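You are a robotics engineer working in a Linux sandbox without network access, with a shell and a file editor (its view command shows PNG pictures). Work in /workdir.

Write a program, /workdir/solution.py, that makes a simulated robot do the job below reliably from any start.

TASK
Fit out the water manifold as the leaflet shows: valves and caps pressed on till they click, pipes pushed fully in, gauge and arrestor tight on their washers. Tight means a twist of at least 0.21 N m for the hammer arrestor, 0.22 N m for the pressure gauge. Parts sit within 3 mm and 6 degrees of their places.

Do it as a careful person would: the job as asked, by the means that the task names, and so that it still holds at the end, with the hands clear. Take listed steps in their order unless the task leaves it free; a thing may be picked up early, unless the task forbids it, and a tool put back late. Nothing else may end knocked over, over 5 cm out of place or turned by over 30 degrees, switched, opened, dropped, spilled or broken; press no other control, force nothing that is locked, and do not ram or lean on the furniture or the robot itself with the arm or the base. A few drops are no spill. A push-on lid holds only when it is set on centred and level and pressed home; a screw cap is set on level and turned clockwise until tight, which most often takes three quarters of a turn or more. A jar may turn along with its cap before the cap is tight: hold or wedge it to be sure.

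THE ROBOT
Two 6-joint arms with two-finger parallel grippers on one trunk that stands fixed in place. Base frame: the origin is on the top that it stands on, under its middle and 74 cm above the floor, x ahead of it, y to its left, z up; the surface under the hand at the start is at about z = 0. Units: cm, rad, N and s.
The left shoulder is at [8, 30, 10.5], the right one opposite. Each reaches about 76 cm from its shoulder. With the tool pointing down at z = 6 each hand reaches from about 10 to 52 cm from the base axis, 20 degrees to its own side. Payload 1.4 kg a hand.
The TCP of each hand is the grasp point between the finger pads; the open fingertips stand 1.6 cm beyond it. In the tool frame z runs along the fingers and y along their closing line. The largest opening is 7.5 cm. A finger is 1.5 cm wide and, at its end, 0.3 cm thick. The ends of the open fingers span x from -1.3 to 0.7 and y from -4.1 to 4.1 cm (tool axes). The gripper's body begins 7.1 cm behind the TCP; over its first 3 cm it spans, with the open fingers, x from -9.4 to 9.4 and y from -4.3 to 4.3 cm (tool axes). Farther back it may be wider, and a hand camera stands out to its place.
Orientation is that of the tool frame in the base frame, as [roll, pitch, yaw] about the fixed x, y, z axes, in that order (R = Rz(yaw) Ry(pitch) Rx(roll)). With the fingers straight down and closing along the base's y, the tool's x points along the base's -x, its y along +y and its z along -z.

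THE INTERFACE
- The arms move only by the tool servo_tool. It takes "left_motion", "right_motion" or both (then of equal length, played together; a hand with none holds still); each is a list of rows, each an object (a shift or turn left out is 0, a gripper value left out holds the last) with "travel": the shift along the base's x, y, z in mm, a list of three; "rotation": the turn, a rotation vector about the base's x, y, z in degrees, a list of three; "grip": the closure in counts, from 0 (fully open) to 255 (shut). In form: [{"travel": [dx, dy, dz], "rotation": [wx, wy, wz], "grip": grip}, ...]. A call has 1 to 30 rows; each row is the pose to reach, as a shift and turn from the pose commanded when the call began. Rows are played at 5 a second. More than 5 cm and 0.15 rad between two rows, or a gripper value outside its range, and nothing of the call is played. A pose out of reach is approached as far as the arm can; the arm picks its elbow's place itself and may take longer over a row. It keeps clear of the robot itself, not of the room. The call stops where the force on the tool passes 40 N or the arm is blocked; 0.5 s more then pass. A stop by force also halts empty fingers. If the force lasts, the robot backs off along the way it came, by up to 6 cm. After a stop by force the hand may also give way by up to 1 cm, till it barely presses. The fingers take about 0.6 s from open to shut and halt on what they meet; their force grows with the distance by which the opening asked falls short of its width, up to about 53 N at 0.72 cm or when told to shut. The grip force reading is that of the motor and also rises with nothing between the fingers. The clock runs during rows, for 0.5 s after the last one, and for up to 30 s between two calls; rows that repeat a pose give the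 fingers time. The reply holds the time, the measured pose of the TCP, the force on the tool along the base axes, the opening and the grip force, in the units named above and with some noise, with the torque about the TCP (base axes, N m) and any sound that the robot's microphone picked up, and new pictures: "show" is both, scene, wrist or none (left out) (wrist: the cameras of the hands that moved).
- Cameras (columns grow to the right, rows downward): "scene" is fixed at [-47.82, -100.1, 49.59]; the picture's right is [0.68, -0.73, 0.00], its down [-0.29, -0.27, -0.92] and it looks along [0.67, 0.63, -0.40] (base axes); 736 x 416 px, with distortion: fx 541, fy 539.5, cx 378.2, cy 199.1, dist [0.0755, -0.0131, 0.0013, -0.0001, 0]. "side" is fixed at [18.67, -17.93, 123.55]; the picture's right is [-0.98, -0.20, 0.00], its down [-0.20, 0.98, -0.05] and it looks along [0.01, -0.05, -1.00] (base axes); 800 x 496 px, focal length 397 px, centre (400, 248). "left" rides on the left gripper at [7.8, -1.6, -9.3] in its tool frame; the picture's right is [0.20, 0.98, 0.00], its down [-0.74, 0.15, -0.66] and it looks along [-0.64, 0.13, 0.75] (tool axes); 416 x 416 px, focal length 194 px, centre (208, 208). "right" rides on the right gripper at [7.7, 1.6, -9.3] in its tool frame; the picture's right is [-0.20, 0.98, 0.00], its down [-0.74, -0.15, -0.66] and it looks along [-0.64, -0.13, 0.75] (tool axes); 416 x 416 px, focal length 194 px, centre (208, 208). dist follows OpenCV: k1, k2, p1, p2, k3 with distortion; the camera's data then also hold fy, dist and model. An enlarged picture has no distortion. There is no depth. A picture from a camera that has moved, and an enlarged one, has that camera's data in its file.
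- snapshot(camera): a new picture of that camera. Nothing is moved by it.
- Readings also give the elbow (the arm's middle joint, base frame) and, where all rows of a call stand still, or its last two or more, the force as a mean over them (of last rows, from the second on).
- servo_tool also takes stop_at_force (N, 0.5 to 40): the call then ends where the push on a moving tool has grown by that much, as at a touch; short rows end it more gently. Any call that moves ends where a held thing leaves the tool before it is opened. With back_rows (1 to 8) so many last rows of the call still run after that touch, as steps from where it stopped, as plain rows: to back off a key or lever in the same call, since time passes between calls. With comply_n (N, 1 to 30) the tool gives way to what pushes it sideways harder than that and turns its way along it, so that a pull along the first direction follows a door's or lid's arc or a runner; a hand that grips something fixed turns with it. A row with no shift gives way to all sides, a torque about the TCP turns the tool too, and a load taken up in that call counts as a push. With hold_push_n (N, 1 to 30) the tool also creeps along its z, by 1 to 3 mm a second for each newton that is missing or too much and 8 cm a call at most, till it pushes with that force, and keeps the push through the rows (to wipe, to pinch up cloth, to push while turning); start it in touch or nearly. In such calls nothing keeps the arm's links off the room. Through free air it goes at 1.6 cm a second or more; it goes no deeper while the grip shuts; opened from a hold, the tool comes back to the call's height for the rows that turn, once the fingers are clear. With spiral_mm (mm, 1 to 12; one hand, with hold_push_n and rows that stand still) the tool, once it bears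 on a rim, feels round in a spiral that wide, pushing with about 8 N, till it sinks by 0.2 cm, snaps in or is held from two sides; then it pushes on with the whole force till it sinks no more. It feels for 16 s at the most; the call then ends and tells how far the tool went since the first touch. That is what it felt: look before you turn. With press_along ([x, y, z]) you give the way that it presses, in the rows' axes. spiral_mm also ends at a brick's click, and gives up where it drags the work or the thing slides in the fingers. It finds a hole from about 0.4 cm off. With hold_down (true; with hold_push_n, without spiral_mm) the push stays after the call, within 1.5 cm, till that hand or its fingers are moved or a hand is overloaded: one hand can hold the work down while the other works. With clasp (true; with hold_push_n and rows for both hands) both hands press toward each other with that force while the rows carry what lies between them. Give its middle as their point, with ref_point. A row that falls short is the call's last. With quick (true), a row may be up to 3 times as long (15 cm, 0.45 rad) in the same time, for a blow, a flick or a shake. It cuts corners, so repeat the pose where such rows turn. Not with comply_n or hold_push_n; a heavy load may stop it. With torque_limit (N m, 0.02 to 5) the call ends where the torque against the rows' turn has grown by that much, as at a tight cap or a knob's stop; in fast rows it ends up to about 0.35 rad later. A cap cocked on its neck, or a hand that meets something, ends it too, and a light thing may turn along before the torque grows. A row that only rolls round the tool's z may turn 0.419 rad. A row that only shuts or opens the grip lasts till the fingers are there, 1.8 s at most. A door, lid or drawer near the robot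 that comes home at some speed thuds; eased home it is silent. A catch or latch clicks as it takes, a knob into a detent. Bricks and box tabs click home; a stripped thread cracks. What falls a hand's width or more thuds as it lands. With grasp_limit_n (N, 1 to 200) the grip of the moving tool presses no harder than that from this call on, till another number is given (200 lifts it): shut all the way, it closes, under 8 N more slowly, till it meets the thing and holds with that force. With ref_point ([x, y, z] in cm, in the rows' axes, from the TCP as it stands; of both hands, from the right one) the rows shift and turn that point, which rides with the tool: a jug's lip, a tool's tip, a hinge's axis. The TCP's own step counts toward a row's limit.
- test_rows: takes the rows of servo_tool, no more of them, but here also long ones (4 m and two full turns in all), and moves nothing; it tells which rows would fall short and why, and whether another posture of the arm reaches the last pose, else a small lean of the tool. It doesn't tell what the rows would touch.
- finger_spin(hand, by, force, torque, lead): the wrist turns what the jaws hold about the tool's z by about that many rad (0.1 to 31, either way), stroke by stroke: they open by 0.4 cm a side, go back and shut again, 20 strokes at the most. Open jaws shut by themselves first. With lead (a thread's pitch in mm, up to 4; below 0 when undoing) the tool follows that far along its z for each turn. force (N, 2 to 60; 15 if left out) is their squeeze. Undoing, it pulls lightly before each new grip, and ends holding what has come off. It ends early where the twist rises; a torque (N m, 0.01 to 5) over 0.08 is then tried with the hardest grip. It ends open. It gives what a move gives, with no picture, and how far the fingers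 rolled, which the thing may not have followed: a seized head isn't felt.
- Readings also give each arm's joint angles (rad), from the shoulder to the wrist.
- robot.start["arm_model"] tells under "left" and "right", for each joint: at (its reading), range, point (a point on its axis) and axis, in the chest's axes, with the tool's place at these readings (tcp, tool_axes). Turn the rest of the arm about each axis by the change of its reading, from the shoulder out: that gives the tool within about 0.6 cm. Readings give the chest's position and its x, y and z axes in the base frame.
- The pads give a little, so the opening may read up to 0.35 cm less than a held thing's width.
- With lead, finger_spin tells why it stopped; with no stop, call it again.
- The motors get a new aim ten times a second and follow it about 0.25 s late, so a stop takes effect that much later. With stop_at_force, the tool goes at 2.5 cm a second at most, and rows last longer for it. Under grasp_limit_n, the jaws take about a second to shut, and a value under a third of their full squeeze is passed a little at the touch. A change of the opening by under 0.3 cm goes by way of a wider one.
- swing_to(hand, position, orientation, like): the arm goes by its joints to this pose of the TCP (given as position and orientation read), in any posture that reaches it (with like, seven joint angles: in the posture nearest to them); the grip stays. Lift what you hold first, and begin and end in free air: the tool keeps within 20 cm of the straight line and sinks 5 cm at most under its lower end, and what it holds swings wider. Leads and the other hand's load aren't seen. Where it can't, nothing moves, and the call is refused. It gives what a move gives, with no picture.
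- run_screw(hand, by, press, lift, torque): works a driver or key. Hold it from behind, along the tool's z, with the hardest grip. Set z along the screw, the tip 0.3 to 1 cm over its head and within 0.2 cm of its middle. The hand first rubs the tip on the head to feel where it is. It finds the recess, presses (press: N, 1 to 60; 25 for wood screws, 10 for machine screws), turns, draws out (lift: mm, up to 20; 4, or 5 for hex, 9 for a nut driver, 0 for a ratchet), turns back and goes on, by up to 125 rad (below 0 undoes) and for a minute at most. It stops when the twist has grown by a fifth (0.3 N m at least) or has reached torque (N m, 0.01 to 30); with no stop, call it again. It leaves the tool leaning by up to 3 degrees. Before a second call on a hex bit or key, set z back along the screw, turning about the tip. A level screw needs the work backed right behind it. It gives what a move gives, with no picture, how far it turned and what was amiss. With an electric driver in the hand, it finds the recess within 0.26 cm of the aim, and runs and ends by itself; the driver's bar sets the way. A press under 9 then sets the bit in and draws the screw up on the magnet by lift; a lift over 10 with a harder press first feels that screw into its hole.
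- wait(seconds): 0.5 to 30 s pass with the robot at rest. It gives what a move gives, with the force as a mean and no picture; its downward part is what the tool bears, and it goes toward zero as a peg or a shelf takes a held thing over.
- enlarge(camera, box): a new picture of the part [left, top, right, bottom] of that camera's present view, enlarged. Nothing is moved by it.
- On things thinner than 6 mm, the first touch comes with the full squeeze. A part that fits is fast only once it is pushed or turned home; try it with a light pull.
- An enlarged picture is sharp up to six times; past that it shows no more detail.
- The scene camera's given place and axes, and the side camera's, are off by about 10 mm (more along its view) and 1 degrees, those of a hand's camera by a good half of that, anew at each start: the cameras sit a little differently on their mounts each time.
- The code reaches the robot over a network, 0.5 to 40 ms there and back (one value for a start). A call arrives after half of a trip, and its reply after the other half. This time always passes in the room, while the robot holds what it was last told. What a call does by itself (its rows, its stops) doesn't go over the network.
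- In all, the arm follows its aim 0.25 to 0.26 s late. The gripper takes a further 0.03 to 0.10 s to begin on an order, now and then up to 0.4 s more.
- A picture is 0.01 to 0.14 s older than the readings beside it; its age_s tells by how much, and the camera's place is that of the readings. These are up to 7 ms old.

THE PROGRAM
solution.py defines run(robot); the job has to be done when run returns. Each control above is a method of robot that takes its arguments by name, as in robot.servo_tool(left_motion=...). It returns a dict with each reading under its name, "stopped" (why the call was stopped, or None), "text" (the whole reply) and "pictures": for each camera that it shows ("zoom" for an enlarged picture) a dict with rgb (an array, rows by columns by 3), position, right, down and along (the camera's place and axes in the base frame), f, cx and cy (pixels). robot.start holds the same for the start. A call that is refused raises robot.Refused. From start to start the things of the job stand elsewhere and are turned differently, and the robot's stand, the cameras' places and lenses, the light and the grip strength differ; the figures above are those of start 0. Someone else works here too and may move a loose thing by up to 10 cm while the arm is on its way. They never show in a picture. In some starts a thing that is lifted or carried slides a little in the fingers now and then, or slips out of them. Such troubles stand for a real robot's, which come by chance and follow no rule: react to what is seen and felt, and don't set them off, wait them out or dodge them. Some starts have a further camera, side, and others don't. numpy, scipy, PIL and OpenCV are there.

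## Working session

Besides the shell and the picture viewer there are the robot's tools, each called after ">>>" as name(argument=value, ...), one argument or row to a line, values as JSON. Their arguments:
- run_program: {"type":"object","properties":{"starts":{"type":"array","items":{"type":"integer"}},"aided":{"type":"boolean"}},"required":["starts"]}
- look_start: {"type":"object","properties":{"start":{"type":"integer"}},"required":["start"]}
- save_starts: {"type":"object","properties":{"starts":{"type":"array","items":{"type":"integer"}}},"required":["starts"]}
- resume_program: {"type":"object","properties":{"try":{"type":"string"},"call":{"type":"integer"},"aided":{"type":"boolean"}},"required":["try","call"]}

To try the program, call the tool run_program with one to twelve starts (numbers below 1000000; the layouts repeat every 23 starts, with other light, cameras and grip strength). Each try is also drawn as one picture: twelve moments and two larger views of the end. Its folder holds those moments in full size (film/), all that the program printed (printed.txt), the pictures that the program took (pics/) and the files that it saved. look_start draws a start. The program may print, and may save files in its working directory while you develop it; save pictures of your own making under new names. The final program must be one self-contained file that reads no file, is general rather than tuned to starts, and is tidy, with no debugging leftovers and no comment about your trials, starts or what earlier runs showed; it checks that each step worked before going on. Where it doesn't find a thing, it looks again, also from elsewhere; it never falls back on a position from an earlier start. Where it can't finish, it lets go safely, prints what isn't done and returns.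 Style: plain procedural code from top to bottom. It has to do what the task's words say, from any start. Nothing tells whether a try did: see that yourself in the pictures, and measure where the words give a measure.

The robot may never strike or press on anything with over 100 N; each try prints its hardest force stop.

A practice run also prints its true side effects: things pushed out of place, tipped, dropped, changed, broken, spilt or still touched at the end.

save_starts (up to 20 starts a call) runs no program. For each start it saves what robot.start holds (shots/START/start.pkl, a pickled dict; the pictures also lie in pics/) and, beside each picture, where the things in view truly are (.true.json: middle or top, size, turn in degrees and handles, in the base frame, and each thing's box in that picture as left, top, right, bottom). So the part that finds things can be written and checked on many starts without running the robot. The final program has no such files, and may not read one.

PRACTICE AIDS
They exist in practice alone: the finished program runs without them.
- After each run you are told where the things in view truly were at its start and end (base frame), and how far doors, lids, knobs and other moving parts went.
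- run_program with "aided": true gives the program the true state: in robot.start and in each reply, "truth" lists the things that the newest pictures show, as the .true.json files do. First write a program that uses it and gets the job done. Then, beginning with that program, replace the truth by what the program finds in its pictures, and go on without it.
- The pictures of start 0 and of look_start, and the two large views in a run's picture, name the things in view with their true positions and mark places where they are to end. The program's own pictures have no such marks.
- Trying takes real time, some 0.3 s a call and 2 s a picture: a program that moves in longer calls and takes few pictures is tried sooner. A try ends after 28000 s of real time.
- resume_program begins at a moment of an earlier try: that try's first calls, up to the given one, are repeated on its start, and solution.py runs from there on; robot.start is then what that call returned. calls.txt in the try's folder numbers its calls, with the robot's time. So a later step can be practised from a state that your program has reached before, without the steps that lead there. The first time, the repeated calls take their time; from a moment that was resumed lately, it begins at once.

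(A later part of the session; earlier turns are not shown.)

```bash
cd /workdir && cat src/60_plan.py src/65_grasp.py src/68_recognise.py
```

```text
# ---------------------------------------------------------------- keeping clear of things

def beads(one, other, radius):
    """A row of balls (x, y, z, radius) between two points."""
    count = int(norm(np.subtract(other, one)) / max(radius, 0.5)) + 2
    return np.linspace((*one, radius), (*other, radius), count)


def moved(pose, balls):
    return np.c_[apply(pose, balls[:, :3]), balls[:, 3]]


def finger_balls():
    rows = []
    for z in (1.45, 1.0, 0.5, 0, -0.6, -1.3, -2.1, -3, -4, -5, -6.2):
        radius = np.interp(-z, (-1.45, 1.37, 5.2, 6.2), (0.15, 0.4, 1.25, 1.5))
        back = np.interp(-z, (-1.45, 1.37, 6.2), (-1.0, -3.2, -9.4))
        rows.append(beads((back + radius, radius, z), (0.75 - radius, radius, z), radius))
    return np.vstack(rows)


FINGER_BALLS = finger_balls()
HAND_BALLS = np.vstack([beads((x, -3.2, -8.7), (x, 3.2, -8.7), 2.2) for x in (-7.8, -5.5, -3.2, -0.9)]
                       + [beads((-4.4, 0, -12), (-4.4, 0, -19), 3.8), beads((-2, 0, -14), (8, 0, -12), 1.8)])
LINK_BALLS = {1: beads((0, 0, 15), (0, 0, 26.4), 4.6), 2: beads((-6, 0, 2), (-6, 0, 24.5), 4.8),
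              3: np.vstack([beads((0, 0, 0), (7, 0, 3), 4.0), beads((4, 0, 7.4), (7.5, 0, 7.4), 4.4)])}


def hand_balls(arm, width):
    finger = FINGER_BALLS + (0, width / 2, 0, 0)
    return np.vstack([finger, finger * (1, -1, 1, 1), HAND_BALLS, (8.5, -1.6 * arm["side"], -10.4, 2.3)])


def arm_balls(arm, path, width, load=None):
    """The balls that the arm, its hand and its load fill along a joint path."""
    hand = hand_balls(arm, width)
    if load:
        points = apply(load["held"], SHAPES[load["kind"]]["edges"][:60, :3])
        hand = np.vstack([hand, np.c_[points, np.full(len(points), 0.05)]])
    path = np.atleast_2d(path)
    frames, stand = chain(path + arm["trim"][6:12]), nudge(arm["stand"], arm["trim"][:6])
    return np.vstack([moved(tool, hand) for tool in tool_at(arm, path)]
                     + [moved(stand @ frame, balls) for link, balls in LINK_BALLS.items() for frame in frames[link]])


def clearance(balls, things, enough=2.0):
    """The least distance from the balls to the things, if that is under enough."""
    least = enough
    for thing in things:
        model = SHAPES[thing["kind"]]
        local = moved(inv(thing["pose"]), balls)
        outside = np.maximum(model["low"] - local[:, :3], local[:, :3] - model["high"]).max(1)
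        local = local[outside - local[:, 3] < least]
        for piece in model["pieces"] if len(local) else ():
            beyond = abs(apply(inv(piece["frame"]), local[:, :3])) - piece["half"]
            flat = beyond[:, :2] + piece["corner"]
            both = np.c_[norm(flat.clip(0), axis=1) + flat.max(1).clip(max=0) - piece["corner"], beyond[:, Z]]
            least = min(least, (norm(both.clip(0), axis=1) + both.max(1).clip(max=0) - local[:, 3]).min())
    return least


def headroom(balls):
    return (balls[:, Z] - balls[:, 3]).min()


def around(job, arm, *but):
    """All that an arm can meet, except what is in a hand and the things named."""
    base = nudge(arm["stand"], arm["trim"][:6]) @ inv(arm["foot"])
    body = [("mast", SAME)] + [("foot", each["foot"]) for each in job["arms"]]
    for other in job["arms"]:
        if other is not arm:
            frames = other["foot"] @ chain(other["joints"])
            body += [("upper arm", frames[1]), ("forearm", frames[2]), ("hand", frames[-1])]
    left_out = [id(thing) for thing in (*but, arm["load"])]
    return ([thing for thing in job["fixtures"] + job["parts"] if id(thing) not in left_out]
            + [{"kind": kind, "pose": base @ pose} for kind, pose in body])


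def free_room(job, arm, path, floor=0.0):
    balls = arm_balls(arm, path, arm["width"], arm["load"])
    return min(clearance(balls, around(job, arm)), headroom(balls) - floor, elbow_room(arm, path) + 1.5)


def find_route(job, arm, goal):
    """A joint path to the goal that passes well over everything, or None."""
    start = arm["joints"]
    ends = [min(free_room(job, arm, end), 2.0) - 0.15 for end in (start, goal)]

    def clear(one, other, room, floor=0.0):
        count = int(2.5 * row_count([one, (one + other) / 2, other]).sum()) + 3
        return leeway(other) > -0.05 and free_room(job, arm, np.linspace(one, other, count), floor) >= room

    def perches(end, room):
        raised = [eased(arm, at(z=rise) @ tool_at(arm, end), 1.4) for rise in (3, 6, 10, 15, 23)]
        folded = [np.r_[end[0], -0.5, 1.6, 1.0, 0.0, end[5]], np.r_[end[0], 0.0, 1.2, 0.8, 0.0, end[5]]]
        return [end] + [perch for perch in raised + folded if leeway(perch) > 0 and clear(end, perch, room)]

    routes = [[one, other] for one, other in itertools.product(perches(start, ends[0]), perches(goal, ends[1]))]
    routes.sort(key=lambda route: row_count([start, *route, goal]).sum())
    far = norm(gap(tool_at(arm, start), tool_at(arm, goal))[3:5]) > 5
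    for room, floor in ((1.85, 8.0 * far), (min(ends), 0.0)):
        for one, other in routes:
            if clear(one, other, room, floor):
                return [one, other, goal]
    return None


def travel(job, arm, goal):
    """Take an arm to a posture, once the other arm is out of the way. Tells whether it got there."""
    for mover in sorted(job["arms"], key=lambda each: each is arm):
        target = goal if mover is arm else tucked(mover, -1.2)
        if mover is arm or abs(mover["joints"] - target).max() > 0.2:
            regain(mover)
            route = find_route(job, mover, target) if leeway(target) > -0.02 else None
            log(" travel", mover["name"], target, route and row_count([mover["joints"], *route]))  #D
            arrived = route is not None and follow(mover, route, 0.8 if mover["load"] else 1.0)
            regain(mover)
    return arrived


def viewpoints(job, arm, point, distance, slant=0.2, heading=None):
    """Free postures from which the camera sees a point past the fingers, the handiest first."""
    bearing, lean, roll, far = (grid.ravel() for grid in np.meshgrid(
        np.arange(24) * np.pi / 12, np.arange(0.1, 1.2, 0.17), np.arange(16) * np.pi / 8, (1.0, 1.35)))
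    eyes = at(*point) @ turn(Z, bearing) @ turn(Y, np.pi - lean) @ turn(Z, roll)
    eyes[:, :3, 3] -= eyes[:, :3, Z] * distance * far[:, None]
    joints = joints_for(arm, eyes @ turn(X, -0.45) @ inv(arm["camera"]))
    cost = 4 * abs(lean - slant) + 3 * far + 0.5 * norm(joints - arm["joints"], axis=1)
    if heading is not None:
        cost -= 2 * np.cos(bearing - heading)
    usable = np.flatnonzero(leeway(joints) > 0.04)
    return (joints[k] for k in usable[np.argsort(cost[usable])][:150] if free_room(job, arm, joints[k]) >= 2)


def face(job, arm, point, distance, slant=0.2, heading=None):
    """Bring the camera to bear on a point."""
    choices = itertools.islice(viewpoints(job, arm, point, distance, slant, heading), 5)
    return any(travel(job, arm, joints) for joints in choices)


def elbow_room(arm, path):
    """The least distance of the hand from its own upper arm along a joint path."""
    frames = chain(np.atleast_2d(path))
    balls = np.vstack([moved(pose, hand_balls(arm, 7.5)) for pose in inv(frames[1]) @ frames[-1]])
    return clearance(balls, [{"kind": "upper arm", "pose": SAME}])


def tucked(arm, swing):
    """The drawn-in posture, swung toward the robot's middle; the camera sees the table close by."""
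    return np.array([-arm["side"] * swing, -0.3, 1.87, 1.48, 0.0, 0.0])


def craned(arm, swing):
    """The raised posture, from which the camera sees the table farther out."""
    return np.array([-arm["side"] * swing, 0.05, 1.26, 1.48, 0.0, 0.0])


# ---------------------------------------------------------------- choosing grasps

FLIP = np.array([SAME, turn(Y, np.pi)])
ROUND = all_round(Z, 24)
# The turns that leave a part looking the same.
ALIKE = {"washer": (FLIP[:, None] @ at(z=-0.25) @ ROUND).reshape(-1, 4, 4) + (at(z=0.25) - SAME),
         "pipe": (FLIP[:, None] @ ROUND).reshape(-1, 4, 4), "arrestor": ROUND, "gauge": ROUND, "cap": ROUND,
         "valve": SAME[None], "handle": all_round(Z, 2)}
# Where a part can be pinched: a frame whose y is the closing line, the width there, how far beyond
# the TCP that frame lies, and what it costs to fit the part when held so.
PINCHES = {
    "washer": [(at(z=0.25), 3.2, 1.0, 0), (at(z=0.25), 3.2, 1.3, 1)],
    "arrestor": [(at(z=3.9), 2.77, 0.0, 0), (at(z=4.4), 2.77, 0.5, 1), (at(z=7), 2.77, 0.3, 4)],
    "gauge": [(at(z=3.27), 5.16, 0.2, 0), (at(z=3.27), 5.16, 0.7, 1)],
    "cap": [(at(z=1.7), 2.52, 0.3, 0), (at(z=1.5), 2.52, 0.6, 1)],
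    "valve": [(at(z=z) @ turn(Z, yaw * QUARTER), 2.8, depth, cost)
              for z, yaws, depth, cost in ((3.6, (1, 3), 0.2, 0), (4.4, (1, 3), 0.4, 2), (1.4, (0, 2), 0.4, 9))
              for yaw in yaws] + [(at(z=6.65) @ yaw, 0.8, 0.95, np.inf) for yaw in all_round(Z, 8)],
    "pipe": [(at(z=z), 1.6, 0.95, cost) for z, cost in ((2.2, 0), (1, 1), (0, 2))],
    "handle": [(at(z=1.05), 1.6, 0.8, 0), (at(z=1.05) @ turn(Z, QUARTER), 4.0, 0.8, 3)],
}
# The turns in which a part can be set down on the table on its way.
RESTS = {"washer": [SAME], "arrestor": [SAME], "gauge": [SAME], "cap": [SAME, turn(Y, QUARTER)],
         "valve": [SAME, turn(Y, QUARTER), turn(Y, -QUARTER)], "pipe": [turn(Y, QUARTER)],
         "handle": [SAME, turn(X, QUARTER)]}
HAND_CORNERS = np.array([(0.5, 0, 1.55, 1), (-0.5, 0, 1.55, 1), (-10, 0, -6, 1), (10.5, 0, -9, 1)]).T
SPARE = 1.8


def resting(kind, pose, level=0.0):
    """The pose raised or lowered till the part's lowest point is at that level."""
    return at(z=level - apply(pose, SHAPES[kind]["points"])[:, Z].min()) @ pose


def grasps(arm, kind):
    """The ways to hold a part, each with the tool's pose on it."""
    found = []
    for (frame, width, depth, cost), lean in itertools.product(PINCHES[kind], np.radians(np.arange(-180, 180, 10))):
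        pose = frame @ turn(Y, np.pi + lean) @ at(z=-depth)
        if clearance(moved(pose, hand_balls(arm, width + 0.4)), [{"kind": kind, "pose": SAME}]) > 0.1:
            slant = abs(lean) - 1.3 if kind == "pipe" else lean
            found.append({"arm": arm, "pose": pose, "width": width,
                          "cost": cost + 10 * slant ** 2 if abs(slant) < 0.9 else np.inf})
    return found


def free_spots(job, part):
    """Bare places on the table that are handy for the one arm, for the other and for both."""
    spots = np.array(list(itertools.product(np.arange(-22, 15, 3.0), np.arange(-45, 46, 3.0), [1.0], [0.0])))
    things = around(job, job["arms"][0], part)
    room = np.array([clearance(spot[None], things, 9.0) for spot in spots])
    reach = np.array([abs(norm(spots[:, :2] - arm["stand"][:2, 3], axis=1) - 32) for arm in job["arms"]])
    chosen = []
    for awkward in (*reach, reach.max(0), reach.max(0)):
        taken = [norm(spots - spot, axis=1) < 8 for spot in chosen]
        best = np.argmax(room - (awkward / 7) ** 2 - 99 * np.any([room < 4.5, *taken], axis=0))
        chosen.append(spots[best])
    return [at(*spot[:2]) for spot in chosen]


def crowding(job, part, place, grasp, joints, slack=0.0):
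    """What it costs that the open hand, coming down to this grasp, passes close to other things."""
    arm = grasp["arm"]
    balls = arm_balls(arm, joints, grasp["width"] + SPARE)
    if headroom(balls) < -0.05 - 2 * slack or elbow_room(arm, joints) < -slack:
        return np.inf
    balls = np.vstack([balls, moved(at(z=2), balls), moved(at(z=5), balls)])
    if place is not None:
        balls = np.vstack([balls, moved(place, np.c_[SHAPES[part["kind"]]["edges"][:60, :3], np.full(60, 0.5)])])
    rooms = np.array([clearance(balls, [thing], 1.0) for thing in around(job, arm, part)])
    return np.inf if rooms.min() < -0.1 - slack else 8 * ((1 - rooms) ** 2).sum() + 100 * (0.1 - rooms).clip(0).sum()


def plan(job, part, goal, stopovers):
    """The first move on the cheapest way to take a part to its goal, perhaps by way of the stopovers.

    A stage is a pose of the part; a hold is one grasp of it at one stage. Gives the move and the cost.
    """
    kind = part["kind"]
    stages = np.array([part["pose"], goal, *stopovers])
    ways = [grasp for arm in job["arms"] for grasp in grasps(arm, kind)]
    places = (stages[:, None] @ ALIKE[kind]).reshape(-1, 4, 4)
    stage_of = np.repeat(np.arange(len(stages)), len(ALIKE[kind]))
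    right_way = (stage_of != 1) | (places[:, :3, Z] @ goal[:3, Z] > 0)
    backs = np.where(stage_of[:, None, None] == 1, at(*(FITS[kind][1] + 0.7) * goal[:3, Z]), at(z=2.5))
    holds = []
    for number, grasp in enumerate(ways):
        tools = places @ grasp["pose"]
        slope = abs(tools[:, Z, Y])
        fair = np.flatnonzero(right_way & (slope < (0.1 if kind == "pipe" else 0.28)) & (tools[:, Z, Z] < -0.2)
                              & ((tools[:, Z] @ HAND_CORNERS).min(1) > -0.1))
        joints = joints_for(grasp["arm"], tools[fair])
        backed = joints_for(grasp["arm"], backs[fair] @ tools[fair])
        slack = np.minimum(leeway(joints), leeway(backed) + 0.03)
        cost = 30 * (0.25 - slack).clip(0) ** 2 + 4 * (1 + tools[fair, Z, Z]) + 10 * slope[fair]
        cost += 4 * (grasp["width"] < 1)
        if kind in THREADED:
            cost += (stage_of[fair] == 1) * 40 / (0.1 + ((stage_of[fair] == 1) & (slack > 0.04)).sum())
        for tool in job["setbacks"]:
            cost += 6 * np.exp(-((tools[fair] - tool) ** 2 @ [3, 3, 3, 0.05]).sum(1))
        holds.append(np.c_[fair, np.full(len(fair), number), cost + 0.1 * abs(joints[:, 5]), joints, backed][slack > 0.04])
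    holds = np.vstack(holds)
    place, way, cost = holds[:, 0].astype(int), holds[:, 1].astype(int), holds[:, 2]
    stage, checked = stage_of[place], set()

    def cheapest(values, groups, count):
        least = np.full(count, np.inf)
        np.minimum.at(least, groups, values)
        return least

    while len(checked) < 1500:
        puts = [np.where(stage == 1, cost + np.array([grasp["cost"] for grasp in ways])[way], np.inf)]
        takes = [cost + cheapest(puts[0], way, len(ways))[way]]
        for _ in range(3 if len(stopovers) else 0):
            puts.append(np.where(stage > 1, cost + 6 + cheapest(takes[-1], stage, len(stages))[stage], np.inf))
            takes.append(cost + cheapest(puts[-1], way, len(ways))[way])
        totals = [np.min(take[stage == 0], initial=np.inf) for take in takes]
        if min(totals) == np.inf:
            break
        steps, here = [], 0
        for level in range(np.argmin(totals), -1, -1):
            steps.append(np.argmin(np.where(stage == here, takes[level], np.inf)))
            steps.append(np.argmin(np.where(way == way[steps[-1]], puts[level], np.inf)))
            here = stage[steps[-1]]
        if checked.issuperset(steps):
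            grasp = ways[way[steps[0]]]
            log("plan", kind, len(holds), len(checked), totals, grasp["arm"]["name"], cost[steps], holds[steps, 3:9].ravel())  #D
            return dict(grasp, start=places[place[steps[0]]], end=places[place[steps[1]]],
                        final=len(steps) == 2), min(totals)
        for k in set(steps) - checked:
            cost[k] += crowding(job, part, places[place[k]] if stage[k] > 1 else None, ways[way[k]],
                                holds[k, 3:].reshape(2, 6)[:1 + (stage[k] == 1)])
            checked.add(k)
    return None, np.inf


def next_move(job, parts, goal):
    """Which of these parts to take, and how: straight to the goal or, if that is awkward, to a better place first."""
    choices = [(None, None, np.inf)]
    for part in parts:
        part["pose"] = resting(part["kind"], part["pose"], max(heights(part).min(), 0))
        choices.append((part, *plan(job, part, goal, [])))
    for part in parts if min(choice[2] for choice in choices) > 16 else []:
        kind = part["kind"]
        stopovers = [resting(kind, spot @ yaw @ rest) for spot in free_spots(job, part) for rest in RESTS[kind]
                     for yaw in all_round(Z, 1 if len(ALIKE[kind]) > 2 and rest[Z, Z] > 0.9 else 8)]
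        choices.append((part, *plan(job, part, goal, stopovers)))
    return min(choices, key=lambda choice: choice[2])[:2]


# ---------------------------------------------------------------- recognising the parts

KINDS = {"white": ["gauge"], "copper": ["arrestor"], "green": ["washer"], "red": ["pipe", "handle"],
         "blue": ["pipe", "handle"], "brass": ["valve"], "black": ["cap", "gauge"]}
# The turns in which a part comes to rest on a level top.
LIES = {"washer": [SAME], "arrestor": [SAME, *ROUND @ turn(Y, QUARTER)],
        "gauge": [*FLIP, *ROUND @ turn(Y, 1.15), *ROUND @ turn(Y, QUARTER)], "cap": [SAME, *ROUND[:12] @ turn(Y, QUARTER)],
        "valve": [*ROUND, *ROUND @ turn(Y, QUARTER), *ROUND @ turn(Y, -QUARTER)],
        "pipe": ROUND[:12] @ turn(Y, QUARTER), "handle": ROUND[:12]}
ANYHOW = np.array([nudge(SAME, np.r_[spin, 0, 0, 0]) for spin in Rotation.random(400, 0).as_rotvec()])
ON_A_TOP = np.array([0.02, 0.02, 0.3, 1.0, 1.0, 0.4])
TUMBLED = np.array([0.3, 0.3, 0.3, 1.5, 1.5, 2.0])
CLOSELY = (16, 10, 6, 4, 3, 3)


def middle(part):
    return apply(part["pose"], SHAPES[part["kind"]]["middle"])


def span(part):
    return 2 * SHAPES[part["kind"]]["size"] + 5


def heights(part):
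    return apply(part["pose"], SHAPES[part["kind"]]["points"])[:, Z]


def standing_in(job, view, *but):
    """The parts that may show in a view."""
    return [part for part in job["parts"] if all(part is not other for other in but)
            and abs(pixels(view, apply(inv(view["eye"]), middle(part))) - len(view["rgb"]) / 2).max() < 400]


def forget(job, part):
    job["parts"] = [other for other in job["parts"] if other is not part]


def unspun(kind, pose, like):
    """Of the poses in which a part looks the same, the one most like the given pose."""
    pose = nearest(pose @ ALIKE[kind], like)
    relative = inv(pose) @ like
    spin = np.arctan2(relative[1, 0] - relative[0, 1], relative[0, 0] + relative[1, 1])
    return pose @ turn(Z, spin * (len(ALIKE[kind]) > 2))


def merit(painted, drawn):
    """What each pixel is worth as a sign of the paint that is drawn there."""
    return np.select([(painted == UNSEEN) | (drawn == UNSEEN) | (drawn == CODE["wood"]), painted == drawn,
                      painted == CODE["wood"]], [0.0, 1.0, -1.0], -0.3).astype(np.float32)


def colour_match(view, painted, part):
    """How well a part's colours agree with the picture (-1 to 1), the share of it in sight, and its pixels."""
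    drawn = silhouette(view, [part])
    worth = merit(painted, drawn)
    spots = pixels(view, apply(inv(view["eye"]) @ part["pose"], SHAPES[part["kind"]]["edges"][:60, :3]))
    framed = ((spots > 0) & (spots < len(drawn))).all(1).mean()
    seen = np.count_nonzero(worth)
    return worth.sum() / (seen + 1), framed * seen / (np.count_nonzero(merit(drawn, drawn)) + 1), worth.sum()


def place_by_colour(view, painted, part):
    """Shift a part on its level to where its colours best match the picture. Gives how well they do."""
    small = dict(view, rgb=painted[2::4, 2::4], f=view["f"] / 4, centre=(view["centre"] - 2) / 4)
    drawn = silhouette(small, [part])
    left, top, wide, high = cv2.boundingRect(np.uint8(drawn != UNSEEN))
    if not wide:
        return 0.0
    local = apply(inv(view["eye"]), middle(part))
    reach = int(min(4 * small["f"] / max(local[Z], 1), 40))
    window = np.pad(small["rgb"], reach, constant_values=UNSEEN)[top:top + high + 2 * reach, left:left + wide + 2 * reach]
    drawn = drawn[top:top + high, left:left + wide]
    totals = sum(cv2.matchTemplate(merit(window, code), np.float32(drawn == code), cv2.TM_CCORR)
                 for code in set(drawn.flat) - {UNSEEN})
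    _, best, _, shift = cv2.minMaxLoc(totals)
    target = on_level(small, pixels(small, local) + shift - reach, middle(part)[Z])
    part["pose"] = at(*target - middle(part)) @ part["pose"]
    return best


def recognise(job, arm, view, point, paint, tumbled=False):
    """The part that a patch of paint near a point belongs to, or None."""
    painted = paints(view, around(job, arm))
    screens = hand_in(view) + [MANIFOLD] + standing_in(job, view)
    on_plate = (abs(point[:2]) < SHAPES["manifold"]["high"][:2]).all()
    levels = [1.5] if on_plate else {"green": [0, 1.5], "red": [0, 1], "blue": [0, 1]}.get(paint, [0])[:2 - bool(tumbled)]
    guesses = [{"kind": kind, "colour": paint if paint in ("red", "blue") else "", "fitted": False,
                "pose": resting(kind, at(*point) @ lie @ at(*-SHAPES[kind]["middle"]), level)}
               for kind in KINDS[paint] for level in levels for lie in (ANYHOW if tumbled else LIES[kind])]
    totals = np.array([place_by_colour(view, painted, guess) for guess in guesses])
    found = []
    for part in (guesses[k] for k in np.argsort(-totals)[:12 if tumbled else 8] if totals[k] > 0.7 * totals.max() > 20):
        pose, score, _ = fit([(view, part["kind"], SAME, screens)], part["pose"], TUMBLED if tumbled else ON_A_TOP,
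                             CLOSELY, middle(part), 250)
        part["pose"] = unspun(part["kind"], pose, part["pose"])
        agreement, share, total = colour_match(view, painted, part)
        if score > max(0.33, 0.75 - 0.6 * share) and agreement > 0.35 and share > 0.4:
            found.append((score + total / (16 * totals.max()), part))
        log("    guess", view["id"], paint, part["kind"], score, agreement, share, total / 16, part["pose"][:3, 3], part["pose"][:3, Z], part["pose"][:2, X]) if not found or found[-1][1] is part and found[-1][0] == max(f[0] for f in found) else 0  #D
    return max(found, key=lambda pair: pair[0])[1] if found else None


def look_round(job, arm, target=None, tumbled=None):
    """Bring the list of parts up to date with what the camera sees from where it is."""
    view = photograph(arm)
    take_fix(arm, view, standing_in(job, view))
    for part in job["parts"]:
        if not part["fitted"] and part is not target and norm(middle(part) - view["eye"][:3, 3]) < 45:
            agreement, share, _ = colour_match(view, paints(view, around(job, arm, part)), part)
            if share > 0.7 and agreement < -0.1:
                log(" gone", part["kind"], part["pose"][:3, 3], view["id"], agreement)  #D
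                forget(job, part)
    for paint in (paint for paint, kinds in KINDS.items() if tumbled in kinds or not tumbled):
        tried = []
        while points := [point for point in patches(view, paints(view, around(job, arm)), paint)
                         if norm(point - view["eye"][:3, 3]) < (35 if target or tumbled else 75)
                         and all(norm(point - other) > 2 for other in tried)][:6 - len(tried)]:
            tried.append(points[0])
            close = photograph(arm, points[0], 17)
            part = recognise(job, arm, close, points[0], paint, tumbled)
            mark("rec%04d" % close["id"], (dict(job, arms=[dict(a, reply=0, fixes=[]) for a in job["arms"]]), arm["name"], points[0], paint))  #D
            if part:
                log(" found", part["colour"], part["kind"], part["pose"][:3, 3], close["id"])  #D
                mark("fit%04d" % close["id"], (close["eye"], part["kind"], part["pose"]))  #D
                job["parts"].append(part)
```

```bash
cd /workdir && cat src/75_survey.py src/78_handle.py src/80_mount.py src/90_job.py
```

```text
# ---------------------------------------------------------------- finding the manifold and the leaflet

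ALONG = np.arange(-25, 25.1)
MANIFOLD_PROBES = np.array(probe_grid("white", [-3.5], ALONG[abs(abs(ALONG) - 12.8) > 4.6], 1.53)
                           + probe_grid("copper", [0], ALONG[abs(abs(ALONG) - 11) < 9], 3.6)
                           + probe_grid("red", [-4, -3], range(9, 18), 1.53)
                           + probe_grid("blue", [-4, -3], range(-17, -8), 1.53))


def find_manifold(arm, view):
    """Seek the manifold by its labels in one view, and calibrate the arm by it. Tells whether it showed."""
    painted, eye = paints(view, []), view["eye"][:3, 3]
    guesses = [SAME] if arm["fixes"] else []
    for end, paint in ((1, "red"), (-1, "blue")):
        for label in patches(view, painted, paint):
            poses = np.vstack([at(*eye + far * (label - eye)) @ all_round(Z, 120) @ at(3.5, -end * 12.8, -1.5)
                               for far in np.arange(0.85, 1.16, 0.05)])
            alike = likeness(view, poses, MANIFOLD_PROBES)
            guesses += [poses[k] for k in np.argsort(-alike)[:2] if alike[k] > 8]
    best = 0.35, None
    for guess in guesses:
        points = outline(view, "manifold", guess, hand_in(view), 600)[0]
        if len(points) > 450:
            pose, score, _ = fit([(view, "manifold", SAME, hand_in(view))], guess, np.repeat([0.08, 2], 3),
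                                 (20, 16, 12, 8, 8, 5, 3), points.mean(0), 300)
            best = max(best, (score, pose), key=lambda found: found[0])
    if best[1] is None:
        return False
    into_world = inv(best[1])
    view["eye"] = into_world @ view["eye"]
    if not arm["fixes"]:
        stand = into_world @ arm["stand"]
        arm["stand"] = at(*stand[:2, 3]) @ turn(Z, np.arctan2(stand[Y, X], stand[X, X]))
    return take_fix(arm, view, [])


def find_leaflet(job, views):
    """Find the leaflet's stand behind the manifold. The arms keep in front of its top edge."""
    across = np.linspace(-20.3, 20.3, 9)
    probes = np.array([(*apply(LEAFLET_SLANT, (0, y, z)), CODE["white"]) for y in across for z in (0.8, 4, 10, 18)]
                      + probe_grid("wood", [-1], across, 0) + probe_grid("wood", [0, 2, 4], [-22.5, 22.5], 0))
    spots = np.array([at(x, y) for x in np.arange(8, 45, 1.5) for y in range(-50, 51, 2)])
    poses = (spots[:, None] @ turn(Z, np.radians(np.arange(-40, 41, 5)))).reshape(-1, 4, 4)
    rough = poses[np.argmax(sum(likeness(view, poses, probes) for view in views))]
    pose, score, _ = fit([(view, "leaflet", SAME, hand_in(view)) for view in views], rough,
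                         [0.001, 0.001, 0.1, 2, 2, 0.01], (12, 8, 6, 6), most=100)
    log("leaflet", score, pose[:2, 3], np.degrees(np.arctan2(pose[1, 0], pose[0, 0])))  #D
    job["fixtures"] += [{"kind": "leaflet", "pose": pose}, {"kind": "backdrop", "pose": at(pose[X, 3] + 15)}]
    return score > 0.3


def get_bearings(job):
    """Calibrate both arms on the manifold and find what stands in their way. Tells whether that worked."""
    views = []
    for arm in job["arms"]:
        follow(arm, [craned(arm, 0), tucked(arm, 0)])
        if not any(follow(arm, [tucked(arm, swing)]) and find_fingers(arm) for swing in (0, -0.6, 0.6, -1.2)):
            return False
    for arm in job["arms"]:
        own = []
        for posture in [craned(arm, swing) for swing in (-0.4, 0.2, 0.8, 1.4)] + [tucked(arm, 1.4 - 0.7 * k) for k in range(4)]:
            follow(arm, [posture])
            own.append(photograph(arm))
        follow(arm, [tucked(arm, -1.2)])
        arm["table"] = np.median([tones(view)[:150] for view in own[1:-1]], axis=(0, 1, 2))
        for seeking in (True, False):
            for view in own:
                view.update(table=arm["table"], eye=tool_at(arm, view["joints"], view["way"]) @ arm["camera"])
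                if seeking:
                    find_manifold(arm, view)
        views += own if arm["fixes"] else []
    job["arms"].sort(key=lambda arm: -len(arm["fixes"]))
    first, second = job["arms"]
    if not views or not find_leaflet(job, views):
        return False
    second.update(stand=nudge(first["stand"], first["trim"][:6]) @ inv(first["foot"]) @ second["foot"],
                  trim=np.zeros(len(TRIM_SPREAD)), fixes=[])
    for arm in (second, first):
        for y, heading, distance in ((14, 0, 34), (-14, 0, 34), (-12, 1.5, 26), (-15, -1.5, 26), (12, -1.5, 26), (15, 1.5, 26)):
            y = np.clip(y, arm["stand"][Y, 3] - 50, arm["stand"][Y, 3] + 50)
            if face(job, arm, (0, y, 4), distance, 0.5, heading):
                find_manifold(arm, photograph(arm))
    return all(len(arm["fixes"]) > 1 for arm in job["arms"])


def loose(job, kind, colour):
    return [part for part in job["parts"] if (part["kind"], part["colour"], part["fitted"]) == (kind, colour, False)]


def sweep(job, wanted, offset=0.0):
    """Look over the table with one arm after the other till all the wanted parts are known."""
    for arm in job["arms"]:
        swings = np.array([1.5, 0.75, 0, -0.75, -1.5]) + offset
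        for posture in [craned(arm, swing) for swing in swings] + [tucked(arm, swing) for swing in swings[::-1]]:
            if all(len(loose(job, *name)) >= wanted.count(name) for name in wanted):
                return
            if travel(job, arm, posture):
                look_round(job, arm)


# ---------------------------------------------------------------- picking up and setting down

IN_HAND = np.array([0.03, 0.15, 0.06, 0.35, 0.06, 0.35])


def check_place(job, arm, part, spread=ON_A_TOP):
    """Look closely at a part and correct its pose. Tells whether it is there."""
    view = photograph(arm, middle(part), span(part))
    painted = paints(view, around(job, arm, part))
    sights = [(view, part["kind"], SAME, hand_in(view) + [MANIFOLD] + standing_in(job, view, part))]
    shifted = dict(part)
    place_by_colour(view, painted, shifted)
    pose, score, _ = max((fit(sights, guess["pose"], spread, CLOSELY, middle(guess)) for guess in (part, shifted)),
                         key=lambda found: found[1])
    pose = unspun(part["kind"], pose, part["pose"])
    agreement = colour_match(view, painted, dict(part, pose=pose))[0]
    log(" check_place", part["kind"], view["id"], score, agreement, gap(part["pose"], pose) * ([57.3] * 3 + [1] * 3), pose[:3, 3])  #D
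    mark("fit%04d" % view["id"], (view["eye"], part["kind"], pose))  #D
    if score < 0.22 or agreement < 0:
        return False
    part["pose"] = pose
    return True


def holding(arm):
    return arm["load"] is not None and arm["width"] > 0.25


def check_hold(arm):
    """Measure how the part sits between the fingers, where it may have slid. Tells whether it is there."""
    if not holding(arm):
        return False
    part = arm["load"]
    part["pose"] = tool_now(arm) @ part["held"]
    view = dict(photograph(arm, middle(part), span(part)), eye=arm["camera"])
    sights = [(view, part["kind"], SAME, hand_in(view))]
    fits = [fit(sights, part["held"], IN_HAND, CLOSELY, np.zeros(3))]
    if fits[0][1] < 0.42:
        fits += [fit(sights, at(x, 0, z) @ turn(Y, swing) @ part["held"], IN_HAND, CLOSELY, np.zeros(3), 250)
                 for x, z, swing in itertools.product((-0.5, 0, 0.5), (-0.4, 0.6), (-0.3, 0, 0.3))]
    if arm["width"] < 1:
        fits += [fit(sights, part["held"] @ turn(Z, spin), IN_HAND.clip(0.1), CLOSELY, np.zeros(3), 250)
                 for spin in np.linspace(-0.8, 0.8, 7)]
    held, score, _ = max(fits, key=lambda found: found[1] + 0.03 * (found is fits[0]))
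    held = unspun(part["kind"], held, part["held"])
    log(" check_hold", part["kind"], view["id"], fits[0][1], score, gap(part["held"], held) * ([57.3] * 3 + [1] * 3), held[:3, 3], arm["width"])  #D
    mark("fit%04d" % view["id"], (view["eye"], part["kind"], held))  #D
    if score < 0.2:
        return False
    part["held"], part["pose"] = held, tool_now(arm) @ held
    return True


def close_in(job, arm, part, grasp, short):
    """Lower the open fingers round a part, to that much short of a grasp, till the picture shows it between them."""
    lead, allowed = np.zeros(3), np.array([0.25, 0.3, 0.2 if np.ptp(heights(part)) < 2 or arm["width"] < 3 else 0.35])
    for attempt in range(4):
        tool = at(*lead + short * UP) @ part["pose"] @ grasp
        if attempt:
            slide(arm, at(z=heights(part).max() + 2.5 - tool_now(arm)[Z, 3]) @ tool_now(arm))
        path = line(arm, at(z=max(heights(part).max() + 1.8 - tool[Z, 3], 1)) @ tool, tool)
        if not (len(path) and follow(arm, path, 0.3, False) and check_place(job, arm, part)):
            return False
        miss = gap(part["pose"] @ grasp, tool_now(arm))[3:] - short * UP
        log(" close_in", miss @ tool_now(arm)[:3, :3], arm["force"])  #D
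        if (abs(miss @ tool_now(arm)[:3, :3]) < allowed * (1 + attempt / 3)).all():
            return True
        lead = (lead - 0.7 * miss).clip(-0.5, 0.5) * (norm(miss) < 1)
    return False


def let_go(arm):
    """Take the strain off the arm, open the fingers and lift them clear of the part."""
    part = arm["load"]
    part["pose"], arm["load"] = tool_now(arm) @ part["held"], None
    relax(arm)
    set_jaws(arm, arm["width"] + SPARE)
    slide(arm, at(z=heights(part).max() + 3.2 - tool_now(arm)[Z, 3]) @ tool_now(arm))


def set_down(job, arm, place):
    """Stand the held part on the table. Tells whether the hand got there."""
    part = arm["load"]
    if not (travel(job, arm, eased(arm, at(z=3) @ place @ inv(part["held"]))) and check_hold(arm)):
        return False
    slide(arm, at(z=0.3) @ place @ inv(part["held"]), 0.25, False)
    press(arm, at(z=-0.15) @ place @ inv(part["held"]), tool_now(arm)[:3, 3], -1.5 * UP)
    let_go(arm)
    part["pose"] = place
    return True


def put_aside(job, arm):
    """Get rid of a part that cannot be fitted as it is held, as gently as the room allows."""
    part = arm["load"]
    kind = part["kind"]
    if holding(arm):
        lies = sorted(LIES[kind], key=lambda lie: -((lie @ ALIKE[kind])[:, Z, :3] @ part["pose"][Z, :3]).max())
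        lie = max(lies[0] @ ALIKE[kind], key=lambda pose: pose[Z, :3] @ part["pose"][Z, :3])
        places = np.array([resting(kind, spot @ yaw @ lie) for spot in free_spots(job, part) for yaw in ROUND])
        joints = joints_for(arm, at(z=1) @ places @ inv(part["held"]))
        handy = (k for k in np.argsort(-leeway(joints)) if leeway(joints[k]) > 0 and free_room(job, arm, joints[k]) > 0.7)
        if any(set_down(job, arm, places[k]) for k in itertools.islice(handy, 2)):
            return
    if holding(arm):
        spot = min(free_spots(job, part), key=lambda spot: abs(norm(gap(arm["stand"], spot)[3:]) - 30))
        tools = spot @ at(z=10) @ ROUND @ turn(Y, np.pi)
        joints = joints_for(arm, tools)
        travel(job, arm, joints[np.argmax(leeway(joints))])
        part["pose"] = tool_now(arm) @ part["held"]
        slide(arm, at(z=0.3 - min(heights(part).min(), tool_now(arm)[Z, 3] - 1.6)) @ tool_now(arm), 0.25, False)
    let_go(arm)


def take_hold(job, part, move):
    """Shut the fingers on a part where it lies. Tells whether they have it."""
    arm, grasp = move["arm"], move["pose"]
    part["pose"], tool = move["start"], move["start"] @ grasp
    above = at(z=heights(part).max() + 3.2 - tool[Z, 3])
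    if not travel(job, arm, eased(arm, above @ tool)):
        return False
    set_jaws(arm, 7.5)
    look_round(job, arm, part)
    if not check_place(job, arm, part):
        forget(job, part)
        look_round(job, arm)
        return False
    joints = joints_for(arm, part["pose"] @ grasp)
    if (norm(gap(tool, part["pose"] @ grasp) * [4, 4, 4, 1, 1, 1]) > 1.5 or leeway(joints) < -0.03
            or crowding(job, part, None, move, joints, 0.4) == np.inf):
        return False
    set_jaws(arm, move["width"] + SPARE)
    shallow = part["kind"] == "pipe" or move["width"] < 1
    if not close_in(job, arm, part, grasp, 0.45 * shallow):
        slide(arm, above @ tool_now(arm))
        return False
    if shallow:
        # Narrowed fingers come down on top of a rack's ribs or a valve's nut, and so cannot pinch them.
        set_jaws(arm, move["width"] + 0.3)
        press(arm, at(z=-0.2) @ part["pose"] @ grasp, tool_now(arm)[:3, 3], -1.5 * UP)
        log(" touch", gap(part["pose"] @ grasp, tool_now(arm))[3:], arm["force"])  #D
    held = inv(tool_now(arm)) @ part["pose"]
    set_jaws(arm, 0)
    part["held"], arm["load"] = at(y=-(held @ grasp)[Y, 3]) @ held, part
    log(" shut", arm["width"])  #D
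    if abs(arm["width"] + 0.1 - move["width"]) > 0.4:
        let_go(arm)
    return holding(arm)


def lift(arm):
    """Raise the part that was just gripped. Tells whether it came along; if not, it is left where it lay."""
    tool = tool_now(arm)
    if slide(arm, at(z=3.5) @ tool) and check_hold(arm):
        return True
    if holding(arm):
        slide(arm, tool, 0.3, False)
    let_go(arm)
    return False


# ---------------------------------------------------------------- fitting a part

# For each kind: its seat on the manifold or on a valve, how deep it goes on, and the pushes to try (N).
FITS = {"washer": (at(z=BOSS_SEAT), 1.73, [0.5, 1]), "arrestor": (at(z=6.6), 0.58, []), "gauge": (at(z=6.6), 0.58, []),
        "cap": (at(z=STUB_SEAT), 2.18, range(8, 33, 4)), "pipe": (OUTLET @ at(z=5.95), 2.4, range(2, 17, 2)),
        "valve": (at(z=STUB_SEAT) @ turn(Z, -QUARTER), 2.18, range(8, 33, 4)), "handle": (at(z=5.63), 1.14, range(3, 19, 3))}
CLICKING, THREADED = ("cap", "valve"), ("arrestor", "gauge")
TIGHT_LEVEL, THREAD_DROP, TIGHT_TWIST = 5.9, 0.18 / (2 * np.pi), 0.5


def tip_of(part):
    return np.array([0.0, 0.0, SHAPES[part["kind"]]["low"][Z]])


def sight_up(job, arm, goal, free=False):
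    """Look at the held part and its place together.

    Gives the goal as the arm reckons places, and where the part's tip is from there; None without the part.
    """
    if not check_hold(arm):
        return None, None
    part = arm["load"]
    tip = apply(part["pose"], tip_of(part))
    view = photograph(arm, tip, 22)
    take_fix(arm, view, standing_in(job, view), free)
    aim = at(*apply(tool_now(arm) @ inv(tool_in(view)), tip) - tip) @ goal
    off = offset(arm, aim)
    log(" SIGHT", part["kind"], off, np.degrees(gap(aim, tool_now(arm) @ part["held"])[:3]), "drift", aim[:3, 3] - goal[:3, 3], arm["force"])  #D
    return aim, off


def enter(job, arm, goal):
    """Start the held part onto its place. Gives the goal as the arm reckons it, or None if it would not go."""
    part = arm["load"]
    depth, lead = FITS[part["kind"]][1], np.zeros(2)
    if not travel(job, arm, eased(arm, at(z=1.8) @ goal @ at(z=depth + 0.7) @ inv(part["held"]))):
        return None
    aim, off = sight_up(job, arm, goal, True)
    for _ in range(8):
        if aim is None:
            break
        back, rim, inside = (aim @ at(*lead, depth + out) @ inv(part["held"]) for out in (0.7, 0.3, -0.9))
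        if leeway(joints_for(arm, np.array([rim, inside]))).min() < -0.04:
            break
        drawn_back = eased(arm, at(*goal[:3, Z] * max(depth + 0.5 - off[Z], 0)) @ tool_now(arm))
        follow(arm, [drawn_back, run_up(arm, at(z=1) @ back, rim, apply(part["held"], tip_of(part)))], 0.4)
        if not follow(arm, [eased(arm, rim), eased(arm, inside)], 0.15, False):
            break
        aim, off = sight_up(job, arm, goal)
        if aim is not None:
            if off[Z] < depth - 0.28 and norm(off[:2]) < 0.3:
                return aim
            lead = (lead - 0.6 * off[:2]).clip(-0.4, 0.4)
    slide(arm, at(z=1) @ at(*2 * goal[:3, Z]) @ tool_now(arm))
    return None


def push_home(job, arm, goal, aim):
    """Press the started part on, harder where it sticks. Tells whether it is seen at its depth or has clicked."""
    part = arm["load"]
    for _ in range(3):
        pushes = list(FITS[part["kind"]][2])
        while pushes and "snap" not in arm["heard"] and holding(arm):
            out = offset(arm, aim)[Z]
            ahead = aim @ at(z=max(out - 0.6, -0.2))
            if out < -0.9 or not press(arm, ahead @ inv(part["held"]), apply(ahead, tip_of(part)), -pushes[0] * goal[:3, Z]):
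                break
            log("  push", pushes[0], offset(arm, aim), np.degrees(gap(aim, tool_now(arm) @ part["held"])[:3]), arm["force"])  #D
            if offset(arm, aim)[Z] > out - 0.2:
                pushes.pop(0)
        relax(arm)
        aim, off = sight_up(job, arm, goal)
        if aim is None:
            return False
        if "snap" in arm["heard"] if part["kind"] in CLICKING else off[Z] < (0.9 if part["kind"] == "washer" else 0.2):
            return True
    return False


def screw_down(job, arm, aim):
    """Turn the held part clockwise, stroke by stroke, till the wrist feels that it is tight."""
    part = arm["load"]
    grasp, arm["load"] = inv(aim) @ tool_now(arm), None
    angles = np.arange(40, -41, -1) * 0.1
    things = around(job, arm, part)
    free = [leeway(joints) > 0.03 and clearance(arm_balls(arm, joints, 7.5), things) > 0.2 and elbow_room(arm, joints) > 0
            for joints in joints_for(arm, aim @ turn(Z, angles) @ grasp)]
    first, last = 40 - np.cumprod(free[39::-1]).sum(), 40 + np.cumprod(free[41:]).sum()
    arm["load"], start, turned, opening = part, 40, 0.0, arm["width"] + 2.6
    for _ in range(45):
        tools = aim @ at(z=max(TIGHT_LEVEL - aim[Z, 3], -turned * THREAD_DROP)) @ turn(Z, angles) @ grasp
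        through = follow(arm, joints_for(arm, at(z=-0.25) @ tools[start:last + 1]), 1.0, False, torque_limit=0.3)
        here = first + np.argmin(norm(joints_for(arm, tools[first:last + 1]) - arm["joints"], axis=1))
        turned += angles[start] - angles[here]
        log(" stroke", first, start, here, last, turned, through, arm["twist"], arm["force"], arm["width"], tool_now(arm)[Z, 3])  #D
        for _ in range(0 if through and abs(arm["twist"]) < 0.3 else 5):
            reply = arm["robot"].servo_tool(**{arm["name"] + "_motion": [{"rotation": [0, 0, -4 * (abs(arm["twist"]) < TIGHT_TWIST)]}] * 3})
            take_reading(arm, reply)
            arm["doubt"][:, 0, 0] = 0.05 ** 2
            log("  twist", arm["twist"], arm["joints"])  #D
            if abs(arm["twist"]) >= TIGHT_TWIST:
                break
        tight = abs(arm["twist"]) >= TIGHT_TWIST
        if not holding(arm):
            return False
        set_jaws(arm, opening)
        if arm["doubt"][0, 0, 0] > 0.02 ** 2:
            arm["aim"] = arm["joints"]
        if tight:
            return True
        follow(arm, joints_for(arm, tools[first:here + 1][::-1]))
        set_jaws(arm, 0)
        start = first
    return False


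def in_place(job, arm, part, goal):
    """Look at a part that has been let go. Tells whether it sits at its goal."""
    view = photograph(arm, apply(goal, SHAPES[part["kind"]]["middle"]), 20)
    part["pose"] = goal
    take_fix(arm, view, standing_in(job, view))
    sights = [(view, part["kind"], SAME, hand_in(view) + [MANIFOLD] + standing_in(job, view, part))]
    spread = np.r_[0.02 + 0.1 * abs(goal[:3, Z]), 0.05 + 0.5 * abs(goal[:3, Z])]
    pose, score, _ = max((fit(sights, goal @ at(z=out), spread, CLOSELY) for out in (0, 0.6, 1.2, 1.8)),
                         key=lambda found: found[1])
    pose = unspun(part["kind"], pose, goal)
    agreement = colour_match(view, paints(view, []), part)[0]
    log(" IN PLACE", part["kind"], view["id"], score, agreement, gap(goal, pose) * ([57.3] * 3 + [1] * 3))  #D
    mark("fit%04d" % view["id"], (view["eye"], part["kind"], pose))  #D
    if part["kind"] == "valve" and score > 0.3:
        part["pose"] = nudge(goal, gap(goal, pose) * [0, 0, 1, 0, 0, 0])
    return agreement > 0.1


def mount(job, arm, goal):
    """Fit the held part at its goal and let go of it. Tells whether it is seen to sit there."""
    part, arm["heard"] = arm["load"], ""
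    aim = enter(job, arm, goal)
    if aim is None:
        job["setbacks"].append(goal @ inv(part["held"]))
        return False
    if part["kind"] in THREADED:
        done = screw_down(job, arm, aim)
        goal = at(z=TIGHT_LEVEL - goal[Z, 3]) @ goal
    else:
        done = push_home(job, arm, goal, aim)
    let_go(arm)
    return done and in_place(job, arm, part, goal)


def offset(arm, aim):
    """Where the held part's tip is from its place."""
    part = arm["load"]
    return apply(inv(aim) @ tool_now(arm) @ part["held"], tip_of(part)) - tip_of(part)


# ---------------------------------------------------------------- the job

# The leaflet's steps in their order: the kind of part, its colour and its place along the manifold.
VALVES = [("red", STUBS[0]), ("red", STUBS[2]), ("blue", STUBS[3]), ("blue", STUBS[4])]
STEPS = ([("washer", "", BOSS_Y), ("washer", "", -BOSS_Y), ("arrestor", "", BOSS_Y), ("gauge", "", -BOSS_Y),
          ("cap", "", STUBS[1]), ("cap", "", STUBS[5])] + [("valve", "", y) for _, y in VALVES]
         + [(kind, colour, y) for kind in ("pipe", "handle") for colour, y in VALVES])


def search(job, kind, colour, count, near):
    """Look for a missing part from several sides of where it was last known, then all over the table."""
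    arm = min(job["arms"], key=lambda each: norm(each["stand"][:3, 3] - near))
    for heading in (0.0, np.pi, QUARTER, -QUARTER):
        if len(loose(job, kind, colour)) < count and face(job, arm, near * [1, 1, 0], 27, 0.35, heading):
            look_round(job, arm)
            if len(loose(job, kind, colour)) < count:
                look_round(job, arm, tumbled=kind)
    sweep(job, [(kind, colour)] * count, 0.2)


def do_step(job, number):
    """Fit one part, taking it up anew as often as it gets away. Tells whether it sits in its place."""
    kind, colour, y = STEPS[number]
    goal = at(y=y) @ FITS[kind][0]
    for valve in job["parts"]:
        if valve["fitted"] and valve["kind"] == "valve" and abs(valve["pose"][Y, 3] - y) < 1:
            goal = valve["pose"] @ FITS[kind][0]
    for _ in range(14):
        log("STEP", number, kind, colour, y)  #D
        mark("job", (job, number))  #D
        part, move = next_move(job, loose(job, kind, colour), goal)
        if move is None:
            job["parts"] = [part for part in job["parts"] if part["fitted"] or (part["kind"], part["colour"]) != (kind, colour)]
            for offset in (0.0, 0.3):
                sweep(job, [step[:2] for step in STEPS[number:] if step[:2] == (kind, colour)], offset)
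            part, move = next_move(job, loose(job, kind, colour), goal)
        if move is None:
            return False
        arm, count = move["arm"], len(loose(job, kind, colour))
        if not (take_hold(job, part, move) and lift(arm)):
            job["setbacks"].append(move["start"] @ move["pose"])
        else:
            if move["final"]:
                part["fitted"] = mount(job, arm, move["end"])
            elif not set_down(job, arm, move["end"]):
                job["setbacks"].append(move["end"] @ move["pose"])
            if part["fitted"]:
                return True
            if arm["load"]:
                put_aside(job, arm)
        if not check_place(job, arm, part):
            forget(job, part)
            search(job, kind, colour, count, middle(part))
    return False


def run(robot):
    job = {"arms": [new_arm(robot, "right"), new_arm(robot, "left")], "fixtures": [MANIFOLD], "parts": [], "setbacks": []}
    done = 0
    if get_bearings(job):
        sweep(job, [step[:2] for step in STEPS])
        while done < len(STEPS) and do_step(job, done):
            done += 1
        travel(job, job["arms"][0], tucked(job["arms"][0], -1.2))
    for kind, colour, y in STEPS[done:]:
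        print(f"Not done: the {colour} {kind} at {y:+.1f} cm along the manifold.".replace("  ", " "))
```

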